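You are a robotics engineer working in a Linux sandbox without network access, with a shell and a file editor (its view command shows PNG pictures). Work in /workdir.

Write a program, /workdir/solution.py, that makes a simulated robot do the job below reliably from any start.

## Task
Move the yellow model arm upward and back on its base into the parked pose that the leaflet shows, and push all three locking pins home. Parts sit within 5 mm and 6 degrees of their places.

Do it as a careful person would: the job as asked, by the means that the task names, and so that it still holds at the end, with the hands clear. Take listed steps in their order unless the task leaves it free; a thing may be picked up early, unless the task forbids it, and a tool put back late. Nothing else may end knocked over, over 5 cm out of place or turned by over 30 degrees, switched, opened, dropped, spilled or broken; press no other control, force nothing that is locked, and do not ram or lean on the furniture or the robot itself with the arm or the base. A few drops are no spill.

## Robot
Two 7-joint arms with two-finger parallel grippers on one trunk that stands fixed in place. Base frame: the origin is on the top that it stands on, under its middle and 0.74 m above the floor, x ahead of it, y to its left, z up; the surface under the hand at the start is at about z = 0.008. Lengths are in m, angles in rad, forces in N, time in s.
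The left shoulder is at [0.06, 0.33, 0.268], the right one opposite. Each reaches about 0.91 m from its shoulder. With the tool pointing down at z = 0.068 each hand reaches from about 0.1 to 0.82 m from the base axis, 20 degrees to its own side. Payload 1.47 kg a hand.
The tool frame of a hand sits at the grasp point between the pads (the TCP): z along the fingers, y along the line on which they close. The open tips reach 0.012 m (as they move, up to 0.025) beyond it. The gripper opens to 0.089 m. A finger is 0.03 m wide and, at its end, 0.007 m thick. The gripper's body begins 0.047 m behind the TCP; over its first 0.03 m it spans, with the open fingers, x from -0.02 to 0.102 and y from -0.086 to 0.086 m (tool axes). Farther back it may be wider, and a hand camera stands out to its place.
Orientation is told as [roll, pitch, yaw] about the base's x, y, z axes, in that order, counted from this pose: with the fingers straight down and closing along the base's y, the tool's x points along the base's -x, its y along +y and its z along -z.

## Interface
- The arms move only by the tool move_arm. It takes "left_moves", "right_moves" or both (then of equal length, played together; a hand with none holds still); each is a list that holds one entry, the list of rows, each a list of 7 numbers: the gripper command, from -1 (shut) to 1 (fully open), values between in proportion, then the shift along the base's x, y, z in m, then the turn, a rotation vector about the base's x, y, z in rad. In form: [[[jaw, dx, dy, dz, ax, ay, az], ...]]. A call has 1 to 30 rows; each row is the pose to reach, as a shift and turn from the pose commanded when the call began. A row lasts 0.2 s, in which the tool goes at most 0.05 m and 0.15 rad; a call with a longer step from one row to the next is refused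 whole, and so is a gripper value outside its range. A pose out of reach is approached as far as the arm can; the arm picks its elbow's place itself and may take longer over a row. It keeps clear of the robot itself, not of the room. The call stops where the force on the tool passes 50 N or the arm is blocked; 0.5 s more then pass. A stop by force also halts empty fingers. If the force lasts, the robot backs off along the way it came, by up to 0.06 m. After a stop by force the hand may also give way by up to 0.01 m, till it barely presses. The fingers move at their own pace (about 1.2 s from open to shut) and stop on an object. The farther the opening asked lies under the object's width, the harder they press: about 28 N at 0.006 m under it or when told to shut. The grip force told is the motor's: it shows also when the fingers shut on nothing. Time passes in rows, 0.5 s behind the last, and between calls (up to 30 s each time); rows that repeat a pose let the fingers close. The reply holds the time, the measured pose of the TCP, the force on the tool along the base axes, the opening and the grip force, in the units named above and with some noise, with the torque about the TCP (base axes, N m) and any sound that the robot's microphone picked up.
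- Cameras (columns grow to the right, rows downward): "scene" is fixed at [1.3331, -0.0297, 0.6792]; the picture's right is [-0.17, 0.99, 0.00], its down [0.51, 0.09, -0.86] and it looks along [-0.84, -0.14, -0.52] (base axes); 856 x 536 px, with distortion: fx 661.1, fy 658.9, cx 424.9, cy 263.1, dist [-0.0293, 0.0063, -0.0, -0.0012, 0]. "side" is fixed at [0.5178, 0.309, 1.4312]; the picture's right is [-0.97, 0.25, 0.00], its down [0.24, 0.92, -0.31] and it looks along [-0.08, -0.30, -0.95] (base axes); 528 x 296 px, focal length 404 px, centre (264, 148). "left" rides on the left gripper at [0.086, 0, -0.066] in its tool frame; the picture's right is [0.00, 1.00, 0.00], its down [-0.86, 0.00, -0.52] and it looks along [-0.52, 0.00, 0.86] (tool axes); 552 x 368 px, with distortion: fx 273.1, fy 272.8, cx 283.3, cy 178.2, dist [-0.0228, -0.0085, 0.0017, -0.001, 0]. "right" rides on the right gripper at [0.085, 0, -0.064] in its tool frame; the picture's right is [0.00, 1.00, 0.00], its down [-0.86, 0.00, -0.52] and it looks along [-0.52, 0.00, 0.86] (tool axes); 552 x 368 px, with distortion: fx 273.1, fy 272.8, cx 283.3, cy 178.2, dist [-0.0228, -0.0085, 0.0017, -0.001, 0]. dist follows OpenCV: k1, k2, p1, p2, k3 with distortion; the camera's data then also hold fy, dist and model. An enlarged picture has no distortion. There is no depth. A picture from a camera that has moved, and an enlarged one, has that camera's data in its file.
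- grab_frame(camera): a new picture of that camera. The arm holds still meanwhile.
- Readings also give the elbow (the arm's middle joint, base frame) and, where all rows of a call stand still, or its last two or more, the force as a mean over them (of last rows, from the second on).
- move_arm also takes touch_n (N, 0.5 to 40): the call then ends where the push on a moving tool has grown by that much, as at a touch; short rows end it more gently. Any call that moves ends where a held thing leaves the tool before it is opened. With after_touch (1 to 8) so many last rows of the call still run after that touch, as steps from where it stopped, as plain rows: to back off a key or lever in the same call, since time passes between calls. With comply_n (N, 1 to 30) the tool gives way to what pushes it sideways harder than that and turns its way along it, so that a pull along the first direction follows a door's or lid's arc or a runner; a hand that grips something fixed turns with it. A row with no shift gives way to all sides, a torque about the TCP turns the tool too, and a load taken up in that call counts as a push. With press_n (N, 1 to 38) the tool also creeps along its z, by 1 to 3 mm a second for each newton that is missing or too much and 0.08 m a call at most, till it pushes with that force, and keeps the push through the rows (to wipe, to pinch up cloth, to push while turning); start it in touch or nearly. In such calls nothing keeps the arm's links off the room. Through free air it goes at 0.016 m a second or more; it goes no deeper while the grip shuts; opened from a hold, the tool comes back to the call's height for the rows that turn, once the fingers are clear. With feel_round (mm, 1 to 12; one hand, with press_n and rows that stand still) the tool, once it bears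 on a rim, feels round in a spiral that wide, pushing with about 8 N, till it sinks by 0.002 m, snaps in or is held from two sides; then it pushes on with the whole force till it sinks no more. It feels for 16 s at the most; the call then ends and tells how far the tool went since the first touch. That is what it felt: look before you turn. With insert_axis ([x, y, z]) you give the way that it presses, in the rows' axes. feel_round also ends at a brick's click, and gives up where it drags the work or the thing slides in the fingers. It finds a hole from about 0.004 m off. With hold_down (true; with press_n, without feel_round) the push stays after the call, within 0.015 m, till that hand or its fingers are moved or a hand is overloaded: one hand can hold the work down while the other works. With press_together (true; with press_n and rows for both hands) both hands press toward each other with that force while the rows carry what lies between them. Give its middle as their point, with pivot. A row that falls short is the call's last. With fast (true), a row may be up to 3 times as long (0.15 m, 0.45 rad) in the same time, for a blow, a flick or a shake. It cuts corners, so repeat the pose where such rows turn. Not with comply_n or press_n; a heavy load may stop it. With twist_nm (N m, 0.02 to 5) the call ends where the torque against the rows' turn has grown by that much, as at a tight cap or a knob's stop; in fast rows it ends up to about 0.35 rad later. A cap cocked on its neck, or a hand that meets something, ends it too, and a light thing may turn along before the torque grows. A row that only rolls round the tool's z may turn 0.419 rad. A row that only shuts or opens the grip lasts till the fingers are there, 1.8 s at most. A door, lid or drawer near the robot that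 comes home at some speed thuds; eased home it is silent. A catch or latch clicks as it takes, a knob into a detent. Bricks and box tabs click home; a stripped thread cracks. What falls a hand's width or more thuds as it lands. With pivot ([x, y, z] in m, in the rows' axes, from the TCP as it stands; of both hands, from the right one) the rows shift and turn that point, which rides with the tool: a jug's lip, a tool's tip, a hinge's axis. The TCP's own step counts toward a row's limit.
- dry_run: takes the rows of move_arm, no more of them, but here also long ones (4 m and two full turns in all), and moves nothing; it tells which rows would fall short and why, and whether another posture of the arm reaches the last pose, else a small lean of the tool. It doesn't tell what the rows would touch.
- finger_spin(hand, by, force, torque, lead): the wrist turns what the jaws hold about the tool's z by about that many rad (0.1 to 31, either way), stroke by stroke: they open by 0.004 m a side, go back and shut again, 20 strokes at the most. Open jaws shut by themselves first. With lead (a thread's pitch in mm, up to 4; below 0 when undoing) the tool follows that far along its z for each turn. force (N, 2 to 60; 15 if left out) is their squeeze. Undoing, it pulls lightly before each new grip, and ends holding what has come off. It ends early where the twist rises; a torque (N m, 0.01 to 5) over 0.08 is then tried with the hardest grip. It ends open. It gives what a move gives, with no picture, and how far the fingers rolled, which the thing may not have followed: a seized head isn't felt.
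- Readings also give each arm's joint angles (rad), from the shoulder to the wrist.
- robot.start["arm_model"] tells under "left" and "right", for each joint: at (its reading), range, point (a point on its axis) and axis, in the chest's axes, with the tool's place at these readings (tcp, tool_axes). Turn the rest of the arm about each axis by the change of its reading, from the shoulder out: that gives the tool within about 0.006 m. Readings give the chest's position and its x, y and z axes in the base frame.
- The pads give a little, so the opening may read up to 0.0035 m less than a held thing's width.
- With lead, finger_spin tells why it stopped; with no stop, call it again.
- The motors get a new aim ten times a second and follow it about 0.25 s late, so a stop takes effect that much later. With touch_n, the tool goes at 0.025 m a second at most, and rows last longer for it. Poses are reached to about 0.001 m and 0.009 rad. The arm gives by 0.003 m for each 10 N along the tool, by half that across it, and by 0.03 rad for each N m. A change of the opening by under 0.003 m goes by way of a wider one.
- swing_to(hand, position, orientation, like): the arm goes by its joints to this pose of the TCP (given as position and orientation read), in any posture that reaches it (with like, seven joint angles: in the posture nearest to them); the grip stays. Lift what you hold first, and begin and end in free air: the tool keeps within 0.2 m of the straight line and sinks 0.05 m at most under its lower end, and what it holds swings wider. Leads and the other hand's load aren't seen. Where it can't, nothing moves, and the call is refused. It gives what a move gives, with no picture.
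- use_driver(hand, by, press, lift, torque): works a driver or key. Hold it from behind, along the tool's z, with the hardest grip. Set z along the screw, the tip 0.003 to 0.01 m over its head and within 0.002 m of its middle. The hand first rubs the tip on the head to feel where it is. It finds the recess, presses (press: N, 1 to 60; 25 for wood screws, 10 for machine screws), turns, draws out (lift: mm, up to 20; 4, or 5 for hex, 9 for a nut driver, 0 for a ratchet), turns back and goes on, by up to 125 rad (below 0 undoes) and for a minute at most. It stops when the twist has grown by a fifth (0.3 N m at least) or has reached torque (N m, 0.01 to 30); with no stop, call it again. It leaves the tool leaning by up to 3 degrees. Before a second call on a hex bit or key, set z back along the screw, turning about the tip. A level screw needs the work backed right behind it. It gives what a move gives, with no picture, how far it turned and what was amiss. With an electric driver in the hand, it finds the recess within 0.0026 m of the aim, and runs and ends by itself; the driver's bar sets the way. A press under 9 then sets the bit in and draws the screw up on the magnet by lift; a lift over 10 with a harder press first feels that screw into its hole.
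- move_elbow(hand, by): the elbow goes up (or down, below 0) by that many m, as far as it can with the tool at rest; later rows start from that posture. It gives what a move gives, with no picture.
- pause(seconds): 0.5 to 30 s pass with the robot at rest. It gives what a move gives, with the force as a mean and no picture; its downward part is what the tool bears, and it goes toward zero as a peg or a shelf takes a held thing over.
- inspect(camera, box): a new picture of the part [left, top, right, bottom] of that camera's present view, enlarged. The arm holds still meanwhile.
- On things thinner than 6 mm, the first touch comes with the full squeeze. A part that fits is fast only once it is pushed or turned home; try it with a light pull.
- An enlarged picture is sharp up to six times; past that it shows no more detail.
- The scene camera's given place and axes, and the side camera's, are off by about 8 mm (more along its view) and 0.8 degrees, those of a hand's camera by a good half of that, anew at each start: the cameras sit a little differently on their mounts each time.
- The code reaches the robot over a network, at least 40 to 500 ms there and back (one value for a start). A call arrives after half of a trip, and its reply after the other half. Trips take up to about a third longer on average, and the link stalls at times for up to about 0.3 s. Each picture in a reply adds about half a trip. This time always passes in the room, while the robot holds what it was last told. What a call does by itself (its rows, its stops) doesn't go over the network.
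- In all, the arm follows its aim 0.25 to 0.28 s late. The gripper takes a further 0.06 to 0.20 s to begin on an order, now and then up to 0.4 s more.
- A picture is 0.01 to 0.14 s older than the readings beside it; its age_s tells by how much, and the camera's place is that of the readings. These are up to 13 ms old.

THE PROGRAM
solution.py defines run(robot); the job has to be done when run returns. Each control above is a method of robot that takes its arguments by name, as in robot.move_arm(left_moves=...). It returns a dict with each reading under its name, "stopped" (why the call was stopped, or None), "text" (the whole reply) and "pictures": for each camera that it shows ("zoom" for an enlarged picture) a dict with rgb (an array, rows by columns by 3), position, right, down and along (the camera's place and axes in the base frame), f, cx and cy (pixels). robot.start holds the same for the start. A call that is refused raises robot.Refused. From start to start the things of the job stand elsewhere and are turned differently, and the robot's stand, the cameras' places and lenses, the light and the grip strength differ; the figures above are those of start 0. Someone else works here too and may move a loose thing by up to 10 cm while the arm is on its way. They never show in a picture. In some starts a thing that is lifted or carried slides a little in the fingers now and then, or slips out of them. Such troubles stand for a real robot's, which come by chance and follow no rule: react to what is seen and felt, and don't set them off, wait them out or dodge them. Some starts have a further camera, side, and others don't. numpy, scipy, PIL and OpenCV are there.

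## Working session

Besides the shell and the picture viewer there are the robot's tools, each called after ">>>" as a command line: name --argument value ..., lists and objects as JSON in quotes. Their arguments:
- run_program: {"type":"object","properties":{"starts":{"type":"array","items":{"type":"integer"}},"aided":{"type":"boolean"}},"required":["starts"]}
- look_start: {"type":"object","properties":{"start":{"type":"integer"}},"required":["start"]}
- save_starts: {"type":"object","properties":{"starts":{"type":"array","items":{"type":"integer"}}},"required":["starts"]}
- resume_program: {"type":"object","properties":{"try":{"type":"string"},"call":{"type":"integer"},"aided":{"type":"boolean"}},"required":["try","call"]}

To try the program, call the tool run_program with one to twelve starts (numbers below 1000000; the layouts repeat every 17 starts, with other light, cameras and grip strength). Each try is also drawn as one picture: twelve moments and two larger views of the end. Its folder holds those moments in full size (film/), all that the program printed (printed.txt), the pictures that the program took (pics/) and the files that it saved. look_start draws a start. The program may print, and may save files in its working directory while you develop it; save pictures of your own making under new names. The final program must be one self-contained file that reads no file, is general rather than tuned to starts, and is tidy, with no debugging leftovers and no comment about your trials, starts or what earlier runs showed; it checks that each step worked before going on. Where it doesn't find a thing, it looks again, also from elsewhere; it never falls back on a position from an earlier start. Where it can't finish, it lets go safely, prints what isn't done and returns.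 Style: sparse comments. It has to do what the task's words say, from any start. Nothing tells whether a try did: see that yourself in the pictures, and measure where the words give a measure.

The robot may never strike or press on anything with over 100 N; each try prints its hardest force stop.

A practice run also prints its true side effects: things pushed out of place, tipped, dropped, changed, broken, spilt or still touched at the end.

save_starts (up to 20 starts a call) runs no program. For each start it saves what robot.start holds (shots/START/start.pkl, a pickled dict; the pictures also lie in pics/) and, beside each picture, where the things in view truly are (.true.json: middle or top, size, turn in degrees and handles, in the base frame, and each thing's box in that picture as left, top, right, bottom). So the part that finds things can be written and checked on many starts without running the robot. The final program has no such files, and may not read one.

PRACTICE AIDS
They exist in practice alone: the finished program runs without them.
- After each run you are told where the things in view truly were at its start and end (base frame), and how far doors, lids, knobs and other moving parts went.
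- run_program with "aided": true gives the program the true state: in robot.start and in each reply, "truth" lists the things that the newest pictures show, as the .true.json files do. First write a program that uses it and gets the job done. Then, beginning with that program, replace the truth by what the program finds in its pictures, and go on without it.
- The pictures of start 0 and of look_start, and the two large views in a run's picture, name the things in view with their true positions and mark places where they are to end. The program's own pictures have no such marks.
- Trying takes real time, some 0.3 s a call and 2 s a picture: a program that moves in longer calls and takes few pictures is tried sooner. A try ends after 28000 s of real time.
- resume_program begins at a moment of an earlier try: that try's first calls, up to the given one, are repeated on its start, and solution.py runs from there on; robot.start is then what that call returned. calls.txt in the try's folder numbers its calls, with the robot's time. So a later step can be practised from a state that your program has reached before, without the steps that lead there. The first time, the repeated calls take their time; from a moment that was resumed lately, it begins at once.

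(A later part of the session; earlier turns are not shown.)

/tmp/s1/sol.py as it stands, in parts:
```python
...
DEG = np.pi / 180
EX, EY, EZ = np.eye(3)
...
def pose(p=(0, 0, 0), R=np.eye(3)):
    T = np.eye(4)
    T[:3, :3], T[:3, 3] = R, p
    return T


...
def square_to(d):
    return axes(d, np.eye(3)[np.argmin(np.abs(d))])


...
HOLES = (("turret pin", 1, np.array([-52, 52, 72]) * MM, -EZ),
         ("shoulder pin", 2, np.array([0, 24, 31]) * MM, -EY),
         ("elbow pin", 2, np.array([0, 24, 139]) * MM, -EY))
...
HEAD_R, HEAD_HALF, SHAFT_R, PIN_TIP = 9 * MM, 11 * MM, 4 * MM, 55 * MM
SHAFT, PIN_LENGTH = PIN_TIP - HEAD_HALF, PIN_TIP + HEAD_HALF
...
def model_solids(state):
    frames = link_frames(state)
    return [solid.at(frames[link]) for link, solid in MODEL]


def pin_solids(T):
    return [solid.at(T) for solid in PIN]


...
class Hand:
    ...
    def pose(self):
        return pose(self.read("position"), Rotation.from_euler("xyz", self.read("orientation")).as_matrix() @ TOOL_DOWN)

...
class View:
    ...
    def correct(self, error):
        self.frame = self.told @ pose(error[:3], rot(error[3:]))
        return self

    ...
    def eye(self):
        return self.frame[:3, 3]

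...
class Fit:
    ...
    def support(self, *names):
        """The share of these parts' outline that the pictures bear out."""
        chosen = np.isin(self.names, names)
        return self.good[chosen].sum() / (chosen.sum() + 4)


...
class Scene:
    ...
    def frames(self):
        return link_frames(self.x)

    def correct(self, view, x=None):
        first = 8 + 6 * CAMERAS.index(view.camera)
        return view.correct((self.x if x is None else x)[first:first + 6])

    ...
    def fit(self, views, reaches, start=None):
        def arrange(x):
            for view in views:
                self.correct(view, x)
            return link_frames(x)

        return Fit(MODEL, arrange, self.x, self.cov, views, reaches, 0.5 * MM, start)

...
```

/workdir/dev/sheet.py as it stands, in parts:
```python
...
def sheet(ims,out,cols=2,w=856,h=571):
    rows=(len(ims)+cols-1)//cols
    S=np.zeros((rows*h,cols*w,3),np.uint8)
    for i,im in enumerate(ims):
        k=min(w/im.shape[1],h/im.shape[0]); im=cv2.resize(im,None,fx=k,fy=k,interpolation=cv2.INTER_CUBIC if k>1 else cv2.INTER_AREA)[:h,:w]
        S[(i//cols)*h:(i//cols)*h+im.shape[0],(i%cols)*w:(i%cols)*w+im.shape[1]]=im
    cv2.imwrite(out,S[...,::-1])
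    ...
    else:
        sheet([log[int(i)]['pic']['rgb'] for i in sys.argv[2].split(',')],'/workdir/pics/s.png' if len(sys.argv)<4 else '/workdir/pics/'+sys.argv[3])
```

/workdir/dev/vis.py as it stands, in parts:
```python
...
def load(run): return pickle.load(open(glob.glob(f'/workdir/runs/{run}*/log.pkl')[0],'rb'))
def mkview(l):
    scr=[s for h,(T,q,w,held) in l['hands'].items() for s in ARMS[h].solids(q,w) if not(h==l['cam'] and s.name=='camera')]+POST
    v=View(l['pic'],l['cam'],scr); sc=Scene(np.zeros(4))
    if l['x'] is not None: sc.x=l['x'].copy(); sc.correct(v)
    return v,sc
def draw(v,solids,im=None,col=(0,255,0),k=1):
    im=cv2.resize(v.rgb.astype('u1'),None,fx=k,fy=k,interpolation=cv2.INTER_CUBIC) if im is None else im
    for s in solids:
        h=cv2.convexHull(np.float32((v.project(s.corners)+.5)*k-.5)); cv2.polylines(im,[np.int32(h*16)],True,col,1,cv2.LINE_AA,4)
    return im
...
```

>>> run_program --starts '[1,3,4]' --aided true

```text
start 1: the program ran to its end; ended at 368 s after 226 calls; force stops 0; side effects: none; picture: runs/015_start1/film.png
truly, at the start (base frame, m): locking pin middle [0.093, 0.069, 0.009], turned 43.0 degrees; locking pin middle [0.279, 0.127, 0.009], turned -32.0 degrees; locking pin middle [0.143, -0.119, 0.009], turned 45.0 degrees; model upper arm middle [0.389, -0.12, 0.172], turned to -55.0 degrees (shut -55.0, open 18.0); model forearm middle [0.468, -0.174, 0.196], turned to -98.0 degrees (shut -148.0, open -60.0); model turret middle [0.319, -0.121, 0.1], turned to 28.0 degrees (shut -40.0, open 60.0); model wrist middle [0.522, -0.162, 0.08], turned to -27.0 degrees (shut -50.0, open 35.0); locking pin rack middle [0.191, 0.092, 0.017], turned 135.0 degrees
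truly, at the end (base frame, m): locking pin middle [0.328, -0.097, 0.157], turned 138.0 degrees; locking pin middle [0.325, -0.039, 0.062], turned -54.0 degrees; locking pin middle [0.304, -0.073, 0.26], turned 133.0 degrees; model upper arm middle [0.317, -0.087, 0.201], turned to 18.3 degrees (shut -55.0, open 18.0); model forearm middle [0.294, -0.105, 0.268], turned to -148.3 degrees (shut -148.0, open -60.0); locking pin rack middle [0.191, 0.092, 0.017], turned 135.0 degrees; model turret middle [0.316, -0.118, 0.1], turned to -0.1 degrees (shut -40.0, open 60.0); model wrist middle [0.386, -0.158, 0.198], turned to 34.6 degrees (shut -50.0, open 35.0); leaflet middle [0.556, -0.602, 0.133], turned 151.0 degrees
truly, parts that move: model upper arm turns from -55 (shut) to 18 (open) degrees: -55 at the start, -55 to 18.3 on the way, 18.3 at the end; model forearm turns from -148 (shut) to -60 (open) degrees: -98 at the start, -148.3 to -98 on the way, -148.3 at the end; model turret turns from -40 (shut) to 60 (open) degrees: 28 at the start, -0.2 to 29.5 on the way, -0.1 at the end; model wrist turns from -50 (shut) to 35 (open) degrees: -27 at the start, -27.2 to 35.3 on the way, 34.6 at the end
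pu0.3] scan left  pins 2 rack [-240.1   49.3]
[128 194s cpu0.4] pick left  True w 0.0659
   guarded 3 STOP short 2.1 F [ 0.2 -0.6  0.5]
[133 206s cpu0.0] lay_down left  
[133 206s cpu2.7] shift_pin 1  
[137 209s cpu0.1] measure_pin left  [-179.7  162.7    9.1] h-180 r-0 err [ 0.1  0.8 -0. ] tilt 89.9/90 yaw -0.1
[137 209s cpu0.3] scan left  pins 2 rack [-240.1   49.6]
   grasp left [-179.7  162.7    9.1] h-180 r-0 tilt 20 way [-0.9  0.   0.3] roll 0 open 0.032 cost 0.00 [ 0.7  0.1 -0.   2.3 -0.   1.1 -0.1]
[144 220s cpu0.1] measure_pin left  [-179.5  162.3    9.1] h-180 r-2 err [-0.   0.4 -0.7] tilt 88.2/90 yaw -0.1
[144 220s cpu0.3] scan left  pins 2 rack [-239.1   50. ]
[150 228s cpu0.4] pick left  True w 0.0172
   held: sup [0.75, 0.68, 0.67] shift [0.5 0.  2.1] pitch 0.1 err [-0.9 -1.6 -0.5] tilt 89.9/90 yaw 0.2
[156 243s cpu0.2] insert 1  depth 27.4 psi 300
   guarded 6 STOP short 10.7 F [ 0.3 -0.4  0.2]
[160 253s cpu0.0] push_home 1  
[164 258s cpu0.2] scan left  pins 1 rack [-239.8   49.5]
[164 258s cpu0.0] calibrate left  
   grasp left [-102.9 -133.5    9.1] h-180 r0 tilt -20 way [-0.9 -0.  -0.3] roll 0 open 0.032 cost 0.30 [ 1.4  0.  -0.   2.5 -0.5  0.4  1.1]
[174 283s cpu0.2] measure_pin left  [-103.  -133.7    9.1] h-180 r1 err [-0.7  0.2  0.5] tilt 88.7/90 yaw -0.0
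[174 283s cpu0.3] scan left  pins 1 rack [-239.7   49.5]
[180 291s cpu0.8] pick left  True w 0.0182
[185 304s cpu0.0] lay_down left  
[185 304s cpu9.2] shift_pin 2  
[192 313s cpu0.2] measure_pin left  [-177.1  161.     9.1] h-90 r0 err [-0.3  0.6  0.1] tilt 89.8/90 yaw -0.1
[192 313s cpu0.4] scan left  pins 1 rack [-239.9   49.4]
   grasp left [-177.1  161.     9.1] h-90 r0 tilt 20 way [-0.9  0.   0.3] roll 0 open 0.032 cost 0.00 [ 0.5 -0.2 -0.1  2.6  0.4  0.9  0.9]
[199 323s cpu0.2] measure_pin left  [-176.7  160.3    9.1] h-90 r-1 err [-0.5 -0.1 -0.5] tilt 88.7/90 yaw -0.1
[199 323s cpu0.3] scan left  pins 1 rack [-240.2   50.6]
[205 332s cpu0.4] pick left  True w 0.0179
   held: sup [0.58, 0.68, 0.67] shift [0.5 0.  0.7] pitch -0.1 err [-1.2 -1.3  0.3] tilt 89.7/90 yaw 0.5
[211 346s cpu0.2] insert 2  depth 27.3 psi 240
   guarded 6 STOP short 10.7 F [1.9 0.9 0.4]
[215 356s cpu0.0] push_home 2  
[223 367s cpu0.3] measure_joints  [   0.    18.3 -148.2   34.9] [-0.1, 18.3, -148.3, 34.6] [ 325.3 -112.9   -0. ]
   seated 0.04400000000000003
   seated 0.04400000000000003
   seated 0.04500000000000003
[226 367s cpu0.5] check_model  
The model arm is parked and its three pins are home.

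start 3: the program ran to its end; ended at 419 s after 259 calls; force stops 0; side effects: none; picture: runs/015_start3/film.png
truly, at the start (base frame, m): locking pin middle [0.108, -0.1, 0.009], turned -162.0 degrees; locking pin middle [0.276, 0.113, 0.009], turned -139.0 degrees; locking pin middle [0.272, 0.002, 0.009], turned -44.0 degrees; model upper arm middle [0.389, -0.12, 0.172], turned to -55.0 degrees (shut -55.0, open 18.0); model forearm middle [0.468, -0.174, 0.196], turned to -98.0 degrees (shut -148.0, open -60.0); model turret middle [0.319, -0.121, 0.1], turned to 28.0 degrees (shut -40.0, open 60.0); model wrist middle [0.522, -0.162, 0.08], turned to -27.0 degrees (shut -50.0, open 35.0); locking pin rack middle [0.191, 0.092, 0.017], turned 135.0 degrees
truly, at the end (base frame, m): locking pin middle [0.325, -0.04, 0.062], turned -101.0 degrees; locking pin middle [0.328, -0.097, 0.157], turned 136.0 degrees; locking pin middle [0.304, -0.073, 0.26], turned 135.0 degrees; model upper arm middle [0.317, -0.087, 0.201], turned to 18.3 degrees (shut -55.0, open 18.0); model forearm middle [0.294, -0.105, 0.268], turned to -148.3 degrees (shut -148.0, open -60.0); locking pin rack middle [0.191, 0.092, 0.017], turned 135.0 degrees; model turret middle [0.316, -0.118, 0.1], turned to -0.0 degrees (shut -40.0, open 60.0); model wrist middle [0.386, -0.158, 0.198], turned to 34.7 degrees (shut -50.0, open 35.0); leaflet middle [0.308, -0.642, 0.133], turned 116.0 degrees
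truly, parts that move: model upper arm turns from -55 (shut) to 18 (open) degrees: -55 at the start, -55 to 18.3 on the way, 18.3 at the end; model forearm turns from -148 (shut) to -60 (open) degrees: -98 at the start, -148.3 to -98 on the way, -148.3 at the end; model turret turns from -40 (shut) to 60 (open) degrees: 28 at the start, -0.4 to 29 on the way, -0 at the end; model wrist turns from -50 (shut) to 35 (open) degrees: -27 at the start, -28.1 to 35.3 on the way, 34.7 at the end
2] measure_pin left  [-179.1  160.2    9.1] h-179 r0 err [-0.1 -0.1  0.1] tilt 89.8/90 yaw -0.5
[165 271s cpu0.4] scan left  pins 2 rack [-239.8   50. ]
   grasp left [-179.1  160.2    9.1] h-179 r0 tilt 20 way [-0.9  0.   0.3] roll 0 open 0.032 cost 0.00 [ 0.7  0.1 -0.   2.3 -0.   1.1 -0.1]
[171 278s cpu0.2] measure_pin left  [-179.4  159.9    9.1] h-179 r-2 err [-0.6 -0.1 -0.9] tilt 87.6/90 yaw -0.3
[171 278s cpu0.3] scan left  pins 2 rack [-241.   49.]
[177 286s cpu0.4] pick left  True w 0.0174
   held: sup [0.72, 0.75, 0.67] shift [0.2 0.  1.2] pitch -0.1 err [-0.9 -0.7  0.4] tilt 89.7/89 yaw 0.4
[183 301s cpu0.2] insert 1  depth 28.1 psi 300
   guarded 6 STOP short 11.4 F [ 1.8  0.5 -0.4]
[187 310s cpu0.0] push_home 1  
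[191 315s cpu0.2] scan left  pins 1 rack [-240.   50.]
[195 323s cpu0.3] shift_pin 2  
no hand gets at a loose pin
[201 329s cpu0.2] measure_pin left  [-119.5   22.2    9.1] h90 r-1 err [-0.4  0.4 -0.5] tilt 88.6/90 yaw -0.8
[201 329s cpu0.4] scan left  pins 1 rack [-239.9   50.4]
[201 329s cpu0.0] calibrate left  
   grasp left [-119.5   22.2    9.1] h90 r-1 tilt -35 way [ 0.8 -0.  -0.6] roll 0 open 0.014 cost 2.60 [ 0.6  0.1 -0.1  2.4  0.8  1.   0.8]
[208 341s cpu0.2] measure_pin left  [-118.8   21.2    9.1] h91 r-1 err [-0.9 -0.6 -0.6] tilt 88.6/90 yaw 0.0
[208 341s cpu0.3] scan left  pins 1 rack [-240.1   51.8]
[214 349s cpu0.4] pick left  True w 0.0078
[219 360s cpu0.0] lay_down left  
[219 360s cpu2.8] shift_pin 2  
[225 366s cpu0.2] measure_pin left  [-181.1  160.5    9.1] h90 r1 err [-0.2  0.8  0.5] tilt 88.7/90 yaw 0.4
[225 366s cpu0.4] scan left  pins 1 rack [-240.    50.2]
   grasp left [-181.1  160.5    9.1] h90 r1 tilt 20 way [-0.9  0.   0.3] roll 0 open 0.032 cost 0.00 [ 0.9 -0.2  0.1  2.7 -0.5  0.8 -1. ]
[231 373s cpu0.2] measure_pin left  [-180.4  160.7    9.1] h90 r-1 err [ 0.4  0.5 -0.3] tilt 89.3/90 yaw 0.4
[231 373s cpu0.3] scan left  pins 1 rack [-240.    50.2]
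[237 381s cpu0.4] pick left  True w 0.0176
   held: sup [0.63, 0.72, 0.67] shift [0.8 0.  0.6] pitch 0.9 err [-1.2 -1.4 -0.5] tilt 89.3/89 yaw -0.2
[244 398s cpu0.2] insert 2  depth 26.9 psi 240
   guarded 6 STOP short 11.3 F [ 0.1 -0.5  0. ]
[248 408s cpu0.0] push_home 2  
[256 418s cpu0.3] measure_joints  [  -0.1   18.1 -148.3   36.4] [-0.0, 18.3, -148.3, 34.7] [ 324.9 -113.4   -0.1]
   seated 0.04500000000000003
   seated 0.04300000000000003
   seated 0.04500000000000003
[259 418s cpu0.5] check_model  
The model arm is parked and its three pins are home.

start 4: the program ran to its end; ended at 1331 s after 645 calls; force stops 0; side effects: none; picture: runs/015_start4/film.png
truly, at the start (base frame, m): locking pin middle [0.279, 0.178, 0.009], turned 88.0 degrees; locking pin middle [0.162, 0.223, 0.009], turned -167.0 degrees; locking pin middle [0.121, 0.01, 0.009], turned -134.0 degrees; model upper arm middle [0.389, -0.12, 0.172], turned to -55.0 degrees (shut -55.0, open 18.0); model forearm middle [0.468, -0.174, 0.196], turned to -98.0 degrees (shut -148.0, open -60.0); model turret middle [0.319, -0.121, 0.1], turned to 28.0 degrees (shut -40.0, open 60.0); model wrist middle [0.522, -0.162, 0.08], turned to -27.0 degrees (shut -50.0, open 35.0); locking pin rack middle [0.191, 0.092, 0.017], turned 135.0 degrees
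truly, at the end (base frame, m): locking pin middle [0.325, -0.04, 0.062], turned -45.0 degrees; locking pin middle [0.328, -0.097, 0.157], turned 136.0 degrees; locking pin middle [0.304, -0.073, 0.26], turned 135.0 degrees; leaflet middle [0.607, -0.629, 0.133], turned 140.0 degrees; model wrist middle [0.386, -0.158, 0.197], turned to 33.5 degrees (shut -50.0, open 35.0)
truly, parts that move: model upper arm turns from -55 (shut) to 18 (open) degrees: -55 at the start, -55 to 18.3 on the way, 18.3 at the end; model forearm turns from -148 (shut) to -60 (open) degrees: -98 at the start, -148.3 to -98 on the way, -148.3 at the end; model turret turns from -40 (shut) to 60 (open) degrees: 28 at the start, -0.1 to 29.4 on the way, 0.1 at the end; model wrist turns from -50 (shut) to 35 (open) degrees: -27 at the start, -27.5 to 35.3 on the way, 33.5 at the end
  
[491 965s cpu28.0] measure_joints  [   0.    18.6 -148.3   32.4] [0.1, 18.3, -148.3, 33.8] [ 325.4 -113.4   -0. ]
   seated 0.04400000000000003
   seated 0.04200000000000003
   seated 0.04000000000000003
[494 965s cpu28.2] check_model  
   guarded 6 STOP short 11.0 F [ 0.3  0.7 -0.1]
[501 1009s cpu0.0] push_home 2  
[501 1009s cpu0.1] push_again 2  
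[514 1025s cpu27.9] measure_joints  [   0.1   18.6 -148.2   32.7] [0.1, 18.3, -148.3, 33.8] [ 325.5 -113.3   -0. ]
   seated 0.04400000000000003
   seated 0.04100000000000003
   seated 0.04000000000000003
[517 1025s cpu28.1] check_model  
   guarded 6 STOP short 10.7 F [0.5 0.5 0.6]
[524 1069s cpu0.0] push_home 2  
[524 1069s cpu0.1] push_again 2  
[537 1085s cpu0.6] measure_joints  [   0.1   18.6 -148.4   32.7] [0.1, 18.3, -148.3, 33.7] [ 325.5 -113.3   -0. ]
   seated 0.04400000000000003
   seated 0.04100000000000003
   seated 0.03900000000000003
[540 1085s cpu0.7] check_model  
   guarded 6 STOP short 10.8 F [0.8 0.7 0.2]
[547 1101s cpu0.0] push_home 2  
[547 1101s cpu0.1] push_again 2  
[560 1117s cpu24.1] measure_joints  [   0.    18.5 -148.2   32.5] [0.1, 18.3, -148.3, 33.7] [ 325.5 -113.3   -0. ]
   seated 0.04400000000000003
   seated 0.04200000000000003
   seated 0.04000000000000003
[563 1117s cpu24.2] check_model  
   guarded 6 STOP short 10.7 F [0.2 1.1 0. ]
[570 1157s cpu0.0] push_home 2  
[570 1157s cpu0.1] push_again 2  
[583 1173s cpu22.9] measure_joints  [  -0.    18.6 -148.3   32.4] [0.1, 18.3, -148.3, 33.6] [ 325.5 -113.3   -0.1]
   seated 0.04400000000000003
   seated 0.04200000000000003
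   seated 0.03900000000000003
[586 1173s cpu23.0] check_model  
   guarded 6 STOP short 10.8 F [1.1 0.1 0. ]
[593 1212s cpu0.0] push_home 2  
[593 1212s cpu0.1] push_again 2  
[606 1228s cpu22.2] measure_joints  [   0.1   18.6 -148.2   32.3] [0.1, 18.3, -148.3, 33.6] [ 325.6 -113.4   -0.1]
   seated 0.04400000000000003
   seated 0.04100000000000003
   seated 0.03900000000000003
[609 1228s cpu22.3] check_model  
   guarded 6 STOP short 10.9 F [1.1 0.2 0.6]
[616 1266s cpu0.0] push_home 2  
[616 1266s cpu0.1] push_again 2  
[629 1282s cpu22.9] measure_joints  [   0.    18.6 -148.2   32.2] [0.1, 18.3, -148.3, 33.5] [ 325.6 -113.4   -0.1]
   seated 0.04400000000000003
   seated 0.04200000000000003
   seated 0.03900000000000003
[632 1282s cpu23.0] check_model  
   guarded 6 STOP short 10.7 F [-0.5  1.  -0.1]
[639 1321s cpu0.0] push_home 2  
[639 1321s cpu0.1] push_again 2  
Not done: the last look at the result
```

```bash
cd /workdir; cat /tmp/disp.txt | cut -c1-200 | grep -c ok; grep FAIL /tmp/disp.txt | cut -c1-250; wc -l /tmp/disp.txt; sed -n '1,75p' runs/015_start4/printed.txt | cut -c1-170
```

```text
95
1 2 FAIL [[-227.0, -74.0, 179]] 42s L(-197,116,103) L(-102,-133,180)shift0.3 L(-180,160,-90) ['no hand gets at a loose pin', 'no hand gets at a loose pin']
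3 2 FAIL [[-244.0, -138.0, -55]] 109s L(-216,127,-4)shift0.0 L(-180,160,180) R(-118,22,91)shiftE1.1 L(-180,160,180) ['no hand gets at a loose pin', 'no hand gets at a loose pin']
10 2 FAIL [[-333.0, -41.0, -61]] 61s L(-195,153,93) L(-124,118,-52) ['no hand gets at a loose pin', 'no hand gets at a loose pin']
0 3 FAIL [[-360.0, -56.0, -143]] 138s L(-211,153,16) L(-202,-83,149)shift0.0 L(-260,160,-135) ['no hand gets at a loose pin', 'no hand gets at a loose pin']
6 3 FAIL [[-412.0, -39.0, -57]] 52s L(-192,-99,67) L(-154,115,167)shift0.0 L(-260,160,-135) ['no hand gets at a loose pin', 'no hand gets at a loose pin']
4 4 FAIL [[-298.0, -82.0, -7]] 5s L(-222,188,-137) L(-372,134,-32)shift0.5 L(-180,160,90) ['no hand gets at a loose pin', 'no hand gets at a loose pin']
2 6 FAIL [[-269.0, -90.0, -178]] 3s L(-145,167,163) L(-228,143,164) ['no hand gets at a loose pin', 'no hand gets at a loose pin']
102 /tmp/disp.txt
[32 36s cpu6.7] find_model  [ 325.4 -113.5    0. ] [314.8  28.  -55.  -98.1 -27.2] sd [1.4 2.5 2.3] left [-0.9 -7.3  7.3 -3.8 -5.8 -1.1]
   guarded 22 ok short 4.3 F [ 6.1 -3.4  0.2]
[43 66s cpu0.2] work_joint 1  
[50 73s cpu20.3] measure_joints  [ 29.9  18.6 -98.3 -28.2] [29.4, 18.3, -98.2, -27.1] [ 325.4 -113.4    0.1]
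   guarded 22 ok short 3.8 F [ 3.3 -2.3  6.9]
[57 108s cpu0.1] work_joint 2  
[63 113s cpu24.6] measure_joints  [  29.    18.6 -148.4  -27.2] [29.4, 18.3, -148.3, -27.2] [ 325.4 -113.4    0.1]
[74 158s cpu0.2] work_joint 3  
[80 163s cpu0.7] measure_joints  [  28.9   18.6 -148.4   34.9] [29.4, 18.3, -148.2, 35.3] [ 325.3 -113.3    0.2]
[88 178s cpu0.1] work_joint 0  
[94 183s cpu0.7] measure_joints  [  -0.3   18.6 -148.5   34.3] [-0.1, 18.3, -148.3, 34.8] [ 325.3 -113.2    0.1]
[101 190s cpu0.2] measure_pin left  [-253.7  -58.     8.9] h1 r0 err [0.3 0.7 0.1] tilt 89.6/90 yaw 0.2
[102 190s cpu0.1] measure_pin left  [-371.9  133.4    8.9] h-33 r-1 err [ 0.7  0.2 -0.2] tilt 89.4/90 yaw -0.8
[103 190s cpu0.1] measure_pin left  [-223.4  187.6    8.9] h-137 r1 err [0.1 0.2 0.3] tilt 89.2/90 yaw 0.2
[103 190s cpu0.7] scan left  pins 3 rack [-240.    49.3]
   grasp left [-223.4  187.6    8.9] h-137 r1 tilt 30 way [-0.9  0.   0.5] roll 0 open 0.032 cost 0.30 [0.2 0.1 0.2 2.3 0.2 1.2 0.3]
[109 199s cpu0.1] measure_pin left  [-224.   186.9    8.9] h-137 r-0 err [-0.8  0.1 -0.1] tilt 89.8/90 yaw 0.1
[109 199s cpu0.3] scan left  pins 3 rack [-239.6   50.8]
[116 209s cpu0.3] pick left FAIL 
the fingers did not close on the pin
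[121 214s cpu0.1] measure_pin left  [-108.8  203.7    8.9] h165 r-1 err [ 0.2  0.6 -0.3] tilt 89.3/90 yaw 0.0
[121 214s cpu0.3] scan left  pins 3 rack [-240.1   49.3]
   grasp left [-108.8  203.7    8.9] h165 r-1 tilt 30 way [-0.9  0.   0.5] roll 0 open 0.032 cost 0.30 [ 0.6  0.4  0.1  1.8 -0.2  1.4 -0.2]
[127 221s cpu0.2] measure_pin left  [-109.6  203.4    8.9] h166 r-1 err [-0.7  0.8 -0.3] tilt 89.3/90 yaw 0.5
[127 221s cpu0.3] scan left  pins 3 rack [-238.9   49.5]
[133 229s cpu0.3] pick left  True w 0.0175
   held: sup [0.9, 0.33, 0.6] shift [0.4 0.  0.4] pitch -0.8 err [ 0.8  0.1 -1. ] tilt 0.9/1 yaw 22.2
[139 243s cpu0.2] insert 0  depth 24.2 psi 60
   guarded 6 STOP short 11.9 F [ 0.6 -0.6  0.6]
[143 254s cpu0.0] push_home 0  
[147 257s cpu0.2] scan left  pins 2 rack [-240.2   49.2]
[147 257s cpu0.0] calibrate left  
   grasp left [-371.9  133.4    8.9] h-33 r-1 tilt -35 way [-0.8 -0.  -0.6] roll 0 open 0.032 cost 0.53 [-0.3 -1.2  1.4  2.7  0.7  1.6  2.1]
[155 270s cpu0.2] measure_pin left  [-371.7  132.6    8.9] h-32 r1 err [ 0.3 -0.5  0.2] tilt 89.5/90 yaw -0.6
[155 270s cpu0.3] scan left  pins 2 rack [-240.2   49.2]
[161 279s cpu0.4] pick left  True w 0.0178
   guarded 3 STOP short 0.9 F [-0.5 -0.3  1. ]
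[166 290s cpu0.0] lay_down left  
[166 290s cpu2.8] shift_pin 1  
[174 299s cpu0.2] measure_pin left  [-179.6  161.7    8.9] h-89 r-0 err [ 0.1  0.5 -0. ] tilt 90.0/90 yaw 0.3
[174 299s cpu0.3] scan left  pins 2 rack [-240.1   49.4]
   grasp left [-179.6  161.7    8.9] h-89 r-0 tilt 20 way [-0.9  0.   0.3] roll 0 open 0.032 cost 0.00 [ 0.4 -0.2  0.   2.6  0.4  0.9  0.9]
[181 308s cpu0.2] measure_pin left  [-179.4  160.7    8.9] h-89 r-1 err [-0.4 -0.4 -0.4] tilt 89.0/90 yaw 0.4
[181 308s cpu0.3] scan left  pins 2 rack [-240.4   51.2]
[187 317s cpu0.4] pick left  True w 0.0177
   held: sup [0.76, 0.56, 0.67] shift [0.6 0.  1.7] pitch -0.2 err [-1.4 -2.  -0.2] tilt 89.8/90 yaw -0.7
[193 329s cpu0.2] insert 1  depth 28.6 psi 300
   guarded 6 STOP short 11.1 F [1.  1.3 0.8]
[197 339s cpu0.0] push_home 1  
[201 343s cpu0.2] scan left  pins 1 rack [-240.3   49.4]
[201 343s cpu0.0] calibrate left  
   grasp left [-253.7  -58.     8.9] h1 r0 tilt 0 way [1. 0. 0.] roll 0 open 0.022 cost 1.68 [ 1.1 -0.2  0.3  2.7  0.1  0.7  0.5]
[209 357s cpu0.2] measure_pin left  [-253.1  -58.7    8.9] h1 r1 err [ 0.2 -0.2  0.4] tilt 89.1/90 yaw 0.2
[209 357s cpu0.3] scan left  pins 1 rack [-238.6   48.2]
[215 365s cpu0.5] pick left  True w 0.0082
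   guarded 3 STOP short 1.7 F [-0.3  0.2  0.2]
[220 378s cpu0.0] lay_down left  
[220 378s cpu4.7] shift_pin 2  
[225 382s cpu0.2] measure_pin left  [-176.8  161.5    8.9] h-90 r0 err [-0.2  0.5  0.1] tilt 89.7/90 yaw -0.1
[225 382s cpu0.4] scan left  pins 1 rack [-240.2   49.3]
   grasp left [-176.8  161.5    8.9] h-90 r0 tilt 20 way [-0.9  0.   0.3] roll 0 open 0.032 cost 0.00 [ 0.6 -0.2 -0.1  2.6  0.4  0.9  0.9]
[232 390s cpu0.2] measure_pin left  [-176.7  160.6    8.9] h-90 r-1 err [-0.7 -0.2 -0.4] tilt 89.0/90 yaw 0.1
[232 390s cpu0.3] scan left  pins 1 rack [-240.2   51.6]
[238 399s cpu0.3] pick left  True w 0.0178
   held: sup [0.66, 0.62, 0.67] shift [-0.   0.   1.2] pitch -0.0 err [-1.3 -1.2 -0.6] tilt 89.9/90 yaw 0.5
[244 413s cpu0.2] insert 2  depth 28.9 psi 240
   guarded 6 STOP short 10.8 F [0.9 0.7 0.3]
[248 422s cpu0.0] push_home 2  
[261 438s cpu0.8] measure_joints  [   0.    18.6 -148.3   33. ] [0.0, 18.3, -148.3, 34.3] [ 325.3 -113.2    0.1]
   seated 0.04400000000000003
   seated 0.04200000000000003
   seated 0.04000000000000003
[264 438s cpu1.0] check_model  
   guarded 6 STOP short 10.8 F [ 1.1  0.9 -0.8]
[271 455s cpu0.0] push_home 2  
```

```bash
cd /workdir/dev; cat sheet.py; cat > t10.py <<'EOF'
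from vis import *
import sys
L=load(sys.argv[1]); idx=[i for i,l in enumerate(L) if l['tag']=='check_model'][:3]
ims=[]
for i in [idx[0]-2,idx[0]-1]+idx:
    l=L[i]; v,sc=mkview(l); print(i,l['tag'],l['cam'],v.size)
    im=v.rgb.astype('u1').copy()
    if l['tag']=='check_model':
        k=idx.index(i); _,link,mouth,way=HOLES[k]; H=sc.frames[link]@pose(mouth,square_to(way))
        im=draw(v,pin_solids(H@pose((SHAFT-PIN_TIP)*EZ))[:1])
    ims.append(cv2.resize(im,(600,400)))
ims.append(ims[0]*0)
cv2.imwrite('/workdir/pics/s.png',np.vstack([np.hstack(ims[:3]),np.hstack(ims[3:])])[:,:,::-1])
EOF
python t10.py 015_start4
```

```text
import pickle,sys,numpy as np,cv2
def sheet(ims,out,cols=2,w=856,h=571):
    rows=(len(ims)+cols-1)//cols
    S=np.zeros((rows*h,cols*w,3),np.uint8)
    for i,im in enumerate(ims):
        k=min(w/im.shape[1],h/im.shape[0]); im=cv2.resize(im,None,fx=k,fy=k,interpolation=cv2.INTER_CUBIC if k>1 else cv2.INTER_AREA)[:h,:w]
        S[(i//cols)*h:(i//cols)*h+im.shape[0],(i%cols)*w:(i%cols)*w+im.shape[1]]=im
    cv2.imwrite(out,S[...,::-1])
if __name__=='__main__':
    log=pickle.load(open(sys.argv[1],'rb'))
    if len(sys.argv)<3:
        for i,l in enumerate(log): print(i,l['tag'],l['cam'],l['box'],l['pic']['rgb'].shape,l['pic']['f'])
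    else:
        sheet([log[int(i)]['pic']['rgb'] for i in sys.argv[2].split(',')],'/workdir/pics/s.png' if len(sys.argv)<4 else '/workdir/pics/'+sys.argv[3])
46 look_at_model scene [856 537]
47 look_at_model left [552 372]
48 check_model left [552 372]
49 check_model left [552 372]
50 check_model left [552 372]
```

View /workdir/pics/s.png

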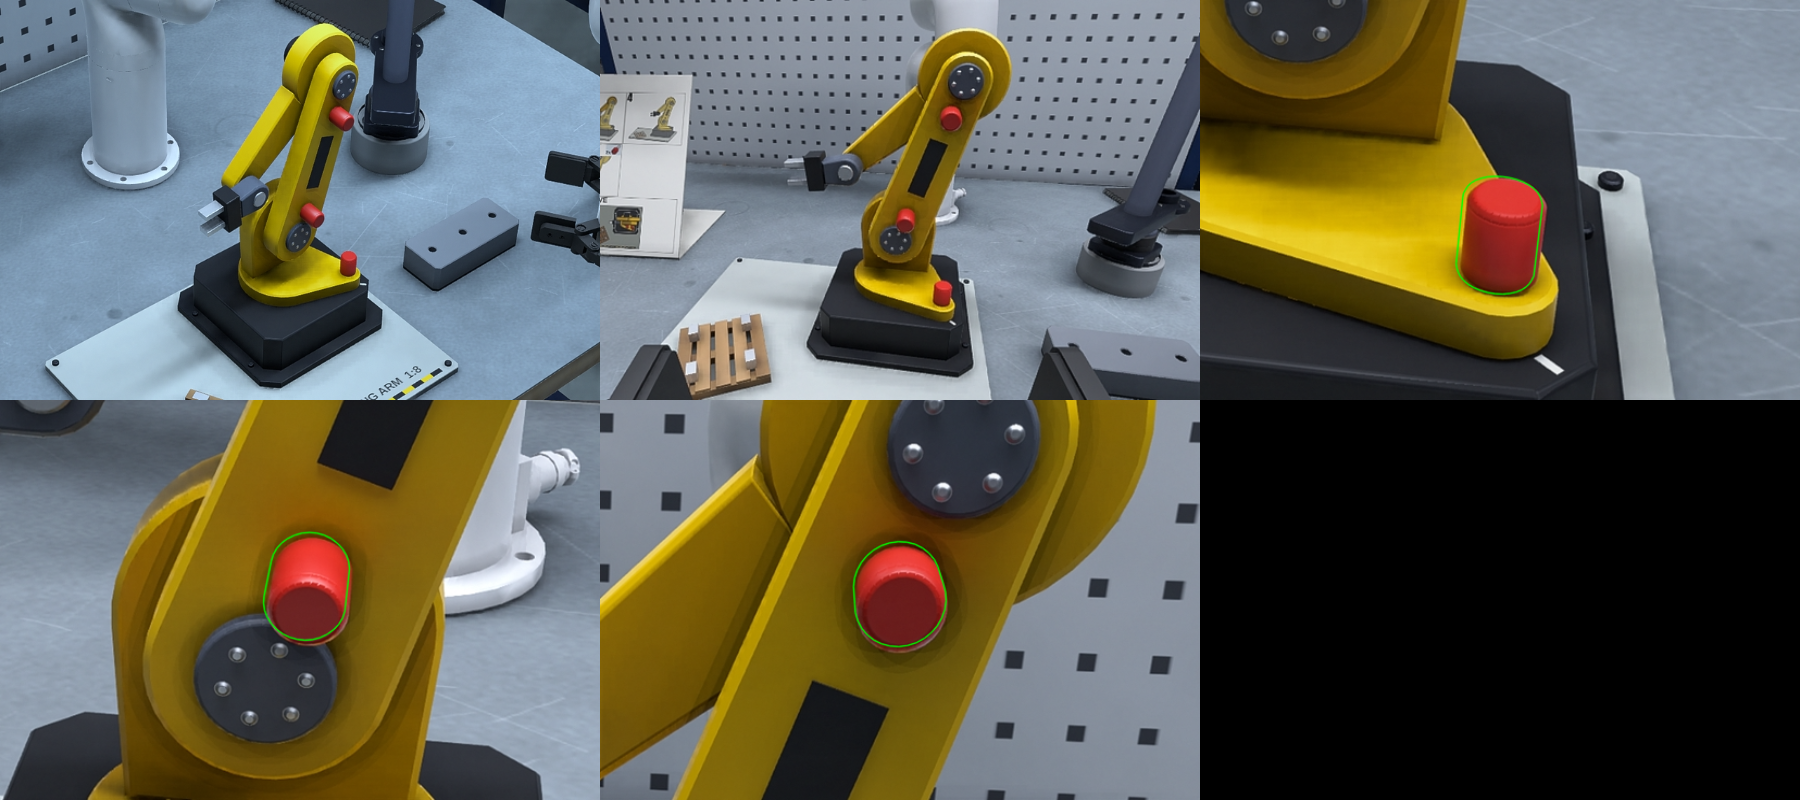

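```bash
cd /workdir; sed -n '108,120p' runs/015_start4/calls.txt | cut -c1-260; ls runs/015_start4 runs/015_start4/film; cd dev; cat > t11.py <<'EOF'
from vis import *
import sys
for run in sys.argv[1:]:
  L=load(run)
  for i,l in enumerate(L[:60]):
    if l['tag']=='look_at_model' and l['cam']=='left' and l['x'] is not None and i+1<len(L) and L[i+1]['cam']=='scene' and i>5:
        vs=[mkview(L[k])[0] for k in (i,i+1)]; sc=mkview(l)[1]; sc.cov*=1e-4; sc.cov[4:8,4:8]=np.eye(4)*(3*DEG)**2
        f=sc.fit(vs,(12,8,6,4,3,2)); print(run,i,f.x[4:8]/DEG,[(round(float(f.support(*g)),2),int(np.isin(f.names,g).sum())) for g in (("disc", "upright"), ("upper",), ("elbow", "fore"), ("wrist", "palm"),("wrist",),("palm",),("claw",))])
EOF
python t11.py 015_start4 015_start3 014_start2
```

```text
108 198.8 s grab_frame
109 199.0 s inspect
110 199.2 s dry_run
111 200.4 s move_arm
112 202.6 s move_arm
113 204.3 s move_arm
114 205.9 s move_arm
115 207.4 s move_arm
116 209.2 s move_arm
117 211.4 s swing_to
118 213.6 s swing_to
119 214.5 s move_arm
120 214.6 s grab_frame
runs/015_start4:
calls.txt
film
film.png
log.pkl
pics
printed.txt
solution.py

runs/015_start4/film:
00_0s.png
01_35s.png
02_95s.png
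03_140s.png
04_196s.png
05_282s.png
06_390s.png
07_555s.png
08_817s.png
09_993s.png
10_1168s.png
11_1331s.png
015_start4 6 [ 30.4  19.  -98.9 -27. ] [(0.05, 90), (0.42, 114), (0.54, 99), (0.28, 71), (0.2, 41), (0.35, 30), (0.33, 42)]
015_start4 9 [  28.4   18.5 -148.6  -27.3] [(0.16, 102), (0.44, 123), (0.33, 122), (0.54, 112), (0.5, 56), (0.55, 56), (0.17, 50)]
015_start4 12 [  28.9   18.7 -148.4   34.8] [(0.48, 170), (0.37, 99), (0.31, 120), (0.51, 84), (0.45, 45), (0.53, 39), (0.21, 71)]
015_start4 15 [  -0.6   18.5 -148.6   34.9] [(0.49, 151), (0.41, 107), (0.36, 128), (0.44, 91), (0.45, 49), (0.39, 42), (0.29, 75)]
015_start4 45 [  -0.1   18.7 -149.    33.9] [(0.36, 114), (0.33, 93), (0.33, 133), (0.2, 67), (0.1, 37), (0.29, 30), (0.28, 39)]
015_start4 51 [  -0.2   18.7 -148.5   32.2] [(0.36, 112), (0.3, 93), (0.24, 132), (0.3, 66), (0.27, 37), (0.3, 29), (0.28, 39)]
015_start4 57 [  -0.1   18.7 -148.3   32. ] [(0.37, 113), (0.32, 93), (0.23, 131), (0.32, 65), (0.27, 37), (0.34, 28), (0.23, 39)]
015_start3 6 [ 28.8  18.5 -98.5 -28.2] [(0.84, 69), (0.95, 113), (0.87, 89), (0.66, 70), (0.6, 36), (0.66, 34), (0.39, 45)]
015_start3 8 [  29.    18.4 -148.4  -27.6] [(0.79, 78), (0.93, 108), (0.9, 96), (0.59, 107), (0.51, 51), (0.63, 56), (0.29, 41)]
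015_start3 10 [  28.8   18.4 -148.2   34.7] [(0.73, 155), (0.91, 84), (0.88, 89), (0.65, 79), (0.62, 38), (0.62, 41), (0.41, 75)]
015_start3 12 [  -0.4   18.2 -148.2   34.9] [(0.74, 168), (0.76, 98), (0.82, 121), (0.59, 86), (0.63, 45), (0.49, 41), (0.34, 70)]
015_start3 45 [  -0.1   18.1 -148.1   35.9] [(0.76, 111), (0.68, 89), (0.7, 123), (0.63, 64), (0.61, 32), (0.58, 32), (0.44, 35)]
014_start2 6 [ 29.3  18.4 -97.8 -26.8] [(0.71, 66), (0.93, 90), (0.91, 157), (0.57, 91), (0.43, 47), (0.67, 44), (0.39, 37)]
014_start2 8 [  29.3   18.4 -148.3  -27. ] [(0.67, 99), (0.89, 102), (0.95, 138), (0.78, 108), (0.77, 57), (0.73, 51), (0.05, 34)]
014_start2 10 [  28.9   18.4 -148.4   35.3] [(0.71, 190), (0.8, 77), (0.96, 126), (0.67, 106), (0.64, 55), (0.65, 51), (0.38, 70)]
014_start2 12 [  -0.2   18.4 -148.3   35.1] [(0.78, 156), (0.68, 64), (0.9, 141), (0.64, 104), (0.74, 53), (0.49, 51), (0.4, 66)]
014_start2 44 [   0.1   18.4 -148.3   35.9] [(0.84, 138), (0.85, 57), (0.82, 142), (0.61, 81), (0.7, 42), (0.47, 39), (0.44, 30)]
```

```bash
cd /workdir/dev; cat > t12.py <<'EOF'
from vis import *
import sys
L=load(sys.argv[1]); ims=[]
for i in map(int,sys.argv[2].split(',')):
    l=L[i]; v,sc=mkview(l)
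    nxt=next(m for m in L[i+1:] if m['tag']!='look_at_model'); sc.x=nxt['x'].copy() if len(sys.argv)>3 else sc.x; sc.correct(v)
    print(i,l['cam'],sc.x[8:26]*1000)
    ims.append(draw(v,model_solids(sc.x)[1:],k=2))
sheet(ims,'/workdir/pics/s.png')
EOF
python t12.py 015_start4 15,16,45,46 n
```

```text
15 left [ -7.3  -4.   -9.   -6.6   2.9 -22.6   3.   -1.2  -3.9 -10.9  -0.8   3.   -0.4  -7.9   7.3  -5.3  -6.7  -0.7]
16 scene [ -7.3  -4.   -9.   -6.6   2.9 -22.6   3.   -1.2  -3.9 -10.9  -0.8   3.   -0.4  -7.9   7.3  -5.3  -6.7  -0.7]
45 left [ -7.5  -4.5  -8.9  -6.9   3.1 -22.5   3.   -1.2  -3.9 -10.9  -0.8   3.1  -0.4  -7.9   7.3  -5.5  -6.6  -0.7]
46 scene [ -7.5  -4.5  -8.9  -6.9   3.1 -22.5   3.   -1.2  -3.9 -10.9  -0.8   3.1  -0.4  -7.9   7.3  -5.5  -6.6  -0.7]
```

View /workdir/pics/s.png

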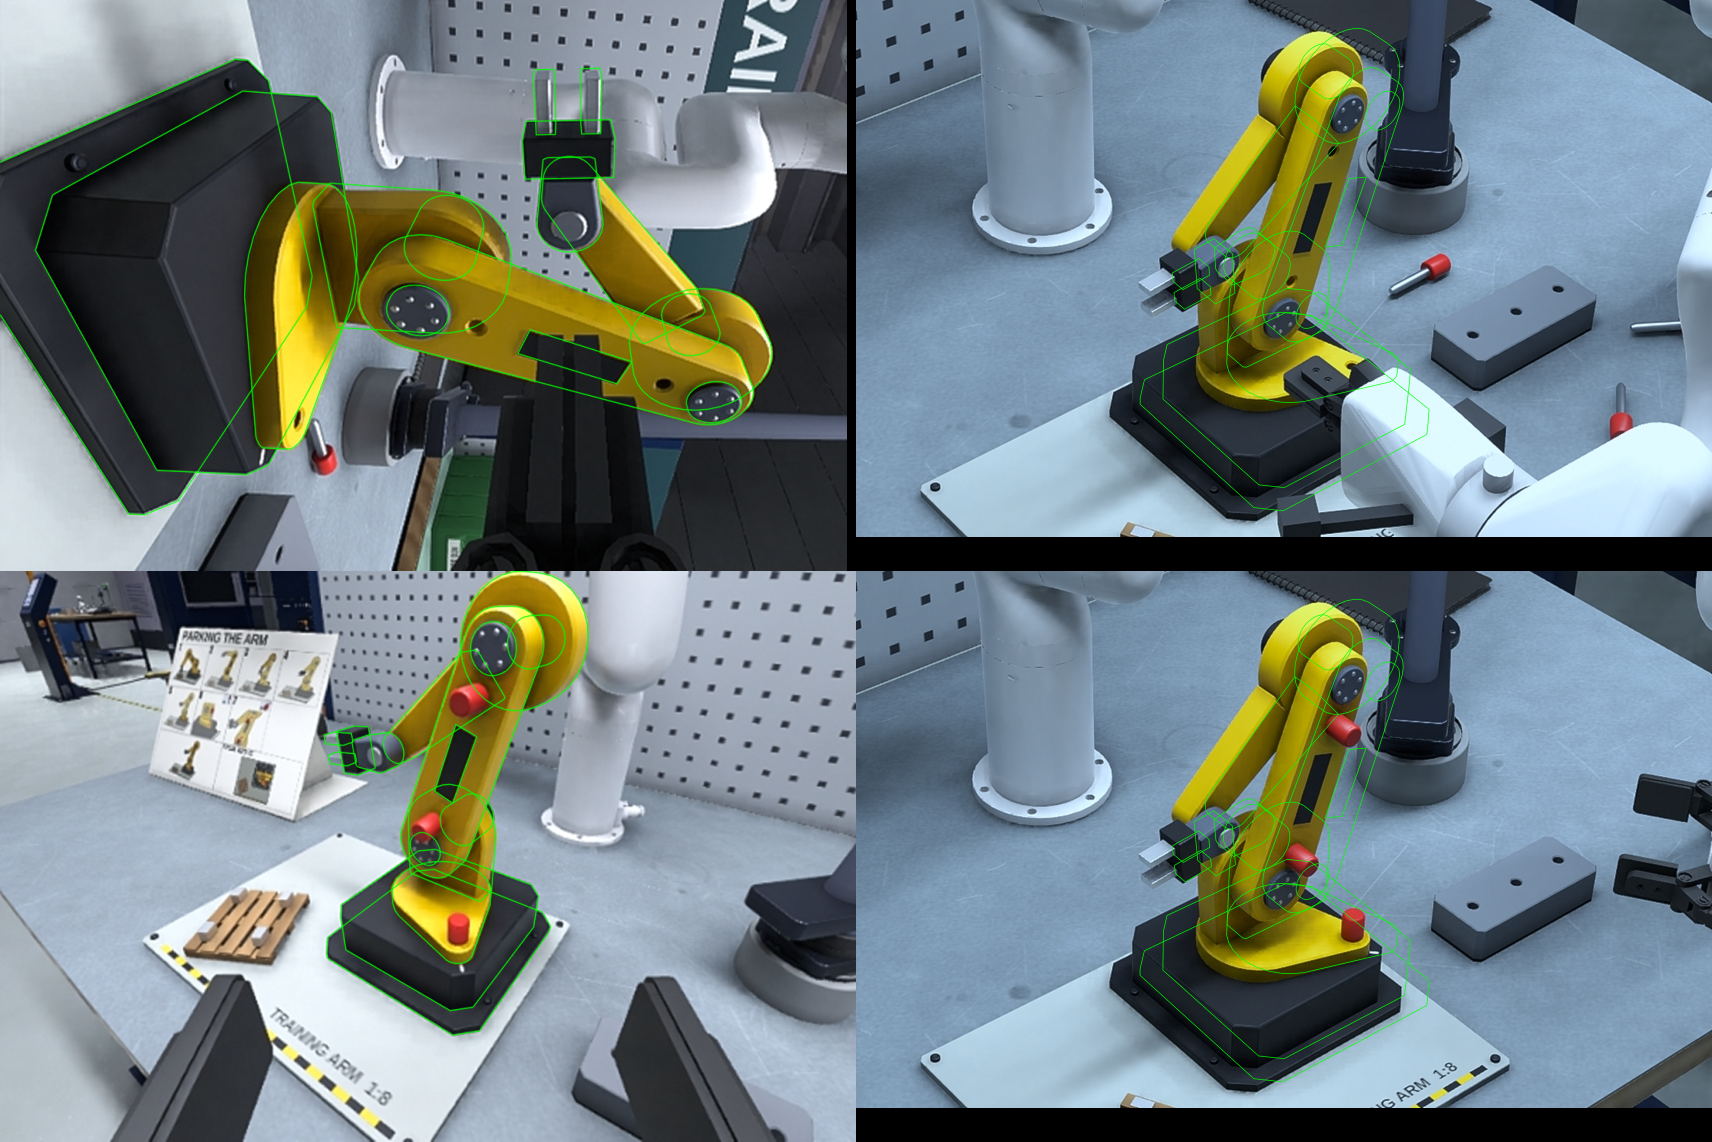

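```bash
cd /workdir; cat > solution.py <<'EOF'
def run(robot):
    r = robot.grab_frame(camera="left")
    print([(t['centre'], t['yaw']) for t in r.get('truth', []) if t['name'] == 'locking pin'], r['left_position'], r['left_width'])
    r = robot.grab_frame(camera="scene")
    print([(t['centre'], t['yaw']) for t in r.get('truth', []) if t['name'] == 'locking pin'])
EOF
```

```text
(no output)
```

>>> resume_program --try "runs/015_start4" --call 113 --aided true

```text
start 4: the program crashed; ended at 204 s after 1 calls; force stops 0; side effects: none; picture: runs/016_start4/film.png
truly, at the start (base frame, m): locking pin middle [0.279, 0.178, 0.009], turned 88.0 degrees; locking pin middle [0.162, 0.223, 0.009], turned -167.0 degrees; locking pin middle [0.121, 0.01, 0.009], turned -134.0 degrees; model upper arm middle [0.389, -0.12, 0.172], turned to -55.0 degrees (shut -55.0, open 18.0); model forearm middle [0.468, -0.174, 0.196], turned to -98.0 degrees (shut -148.0, open -60.0); model turret middle [0.319, -0.121, 0.1], turned to 28.0 degrees (shut -40.0, open 60.0); model wrist middle [0.522, -0.162, 0.08], turned to -27.0 degrees (shut -50.0, open 35.0); locking pin rack middle [0.191, 0.092, 0.017], turned 135.0 degrees
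truly, at the end (base frame, m): locking pin middle [0.382, 0.126, 0.009], turned 30.0 degrees; locking pin middle [0.162, 0.223, 0.009], turned -167.0 degrees; locking pin middle [0.121, 0.01, 0.009], turned -134.0 degrees; locking pin rack middle [0.191, 0.092, 0.017], turned 135.0 degrees; model turret middle [0.316, -0.118, 0.1], turned to -0.1 degrees (shut -40.0, open 60.0); model upper arm middle [0.317, -0.087, 0.201], turned to 18.3 degrees (shut -55.0, open 18.0); model forearm middle [0.294, -0.105, 0.268], turned to -148.3 degrees (shut -148.0, open -60.0); model wrist middle [0.386, -0.158, 0.198], turned to 34.8 degrees (shut -50.0, open 35.0); leaflet middle [0.607, -0.629, 0.133], turned 140.0 degrees
truly, parts that move: model upper arm turns from -55 (shut) to 18 (open) degrees: -55 at the start, -55 to 18.3 on the way, 18.3 at the end; model forearm turns from -148 (shut) to -60 (open) degrees: -98 at the start, -148.3 to -98 on the way, -148.3 at the end; model turret turns from -40 (shut) to 60 (open) degrees: 28 at the start, -0.1 to 29.4 on the way, -0.1 at the end; model wrist turns from -50 (shut) to 35 (open) degrees: -27 at the start, -27.5 to 35.3 on the way, 34.8 at the end
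Traceback (most recent call last):
  File "solution.py", line 3, in run
    print([(t['centre'], t['yaw']) for t in r.get('truth', []) if t['name'] == 'locking pin'], r['left_position'], r['left_width'])
                                                                                               ~^^^^^^^^^^^^^^^^^
KeyError: 'left_position'
```

```bash
cd /workdir; cat > solution.py <<'EOF'
def run(robot):
    r = robot.grab_frame(camera="left")
    print([(t['centre'], t['yaw']) for t in r.get('truth', []) if t['name'] == 'locking pin'], robot.start['left_position'])
EOF
```

```text
(no output)
```

>>> resume_program --try "runs/015_start4" --call 111 --aided true

```text
start 4: the program ran to its end; ended at 200 s after 1 calls; force stops 0; side effects: none; picture: runs/017_start4/film.png
truly, at the start (base frame, m): locking pin middle [0.279, 0.178, 0.009], turned 88.0 degrees; locking pin middle [0.162, 0.223, 0.009], turned -167.0 degrees; locking pin middle [0.121, 0.01, 0.009], turned -134.0 degrees; model upper arm middle [0.389, -0.12, 0.172], turned to -55.0 degrees (shut -55.0, open 18.0); model forearm middle [0.468, -0.174, 0.196], turned to -98.0 degrees (shut -148.0, open -60.0); model turret middle [0.319, -0.121, 0.1], turned to 28.0 degrees (shut -40.0, open 60.0); model wrist middle [0.522, -0.162, 0.08], turned to -27.0 degrees (shut -50.0, open 35.0); locking pin rack middle [0.191, 0.092, 0.017], turned 135.0 degrees
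truly, at the end (base frame, m): locking pin middle [0.295, 0.151, 0.008], turned 180.0 degrees; locking pin middle [0.162, 0.223, 0.009], turned -167.0 degrees; locking pin middle [0.121, 0.01, 0.009], turned -134.0 degrees; locking pin rack middle [0.191, 0.092, 0.017], turned 135.0 degrees; model upper arm middle [0.317, -0.087, 0.201], turned to 18.3 degrees (shut -55.0, open 18.0); model turret middle [0.316, -0.118, 0.1], turned to -0.1 degrees (shut -40.0, open 60.0); model forearm middle [0.294, -0.105, 0.268], turned to -148.3 degrees (shut -148.0, open -60.0); model wrist middle [0.386, -0.158, 0.198], turned to 34.8 degrees (shut -50.0, open 35.0); leaflet middle [0.607, -0.629, 0.133], turned 140.0 degrees
truly, parts that move: model upper arm turns from -55 (shut) to 18 (open) degrees: -55 at the start, -55 to 18.3 on the way, 18.3 at the end; model forearm turns from -148 (shut) to -60 (open) degrees: -98 at the start, -148.3 to -98 on the way, -148.3 at the end; model turret turns from -40 (shut) to 60 (open) degrees: 28 at the start, -0.1 to 29.4 on the way, -0.1 at the end; model wrist turns from -50 (shut) to 35 (open) degrees: -27 at the start, -27.5 to 35.3 on the way, 34.8 at the end
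[([0.287, 0.162, 0.008], 9.0), ([0.162, 0.223, 0.009], -167.0), ([0.121, 0.01, 0.009], -134.0)] [0.3287, 0.1755, 0.0744]
```

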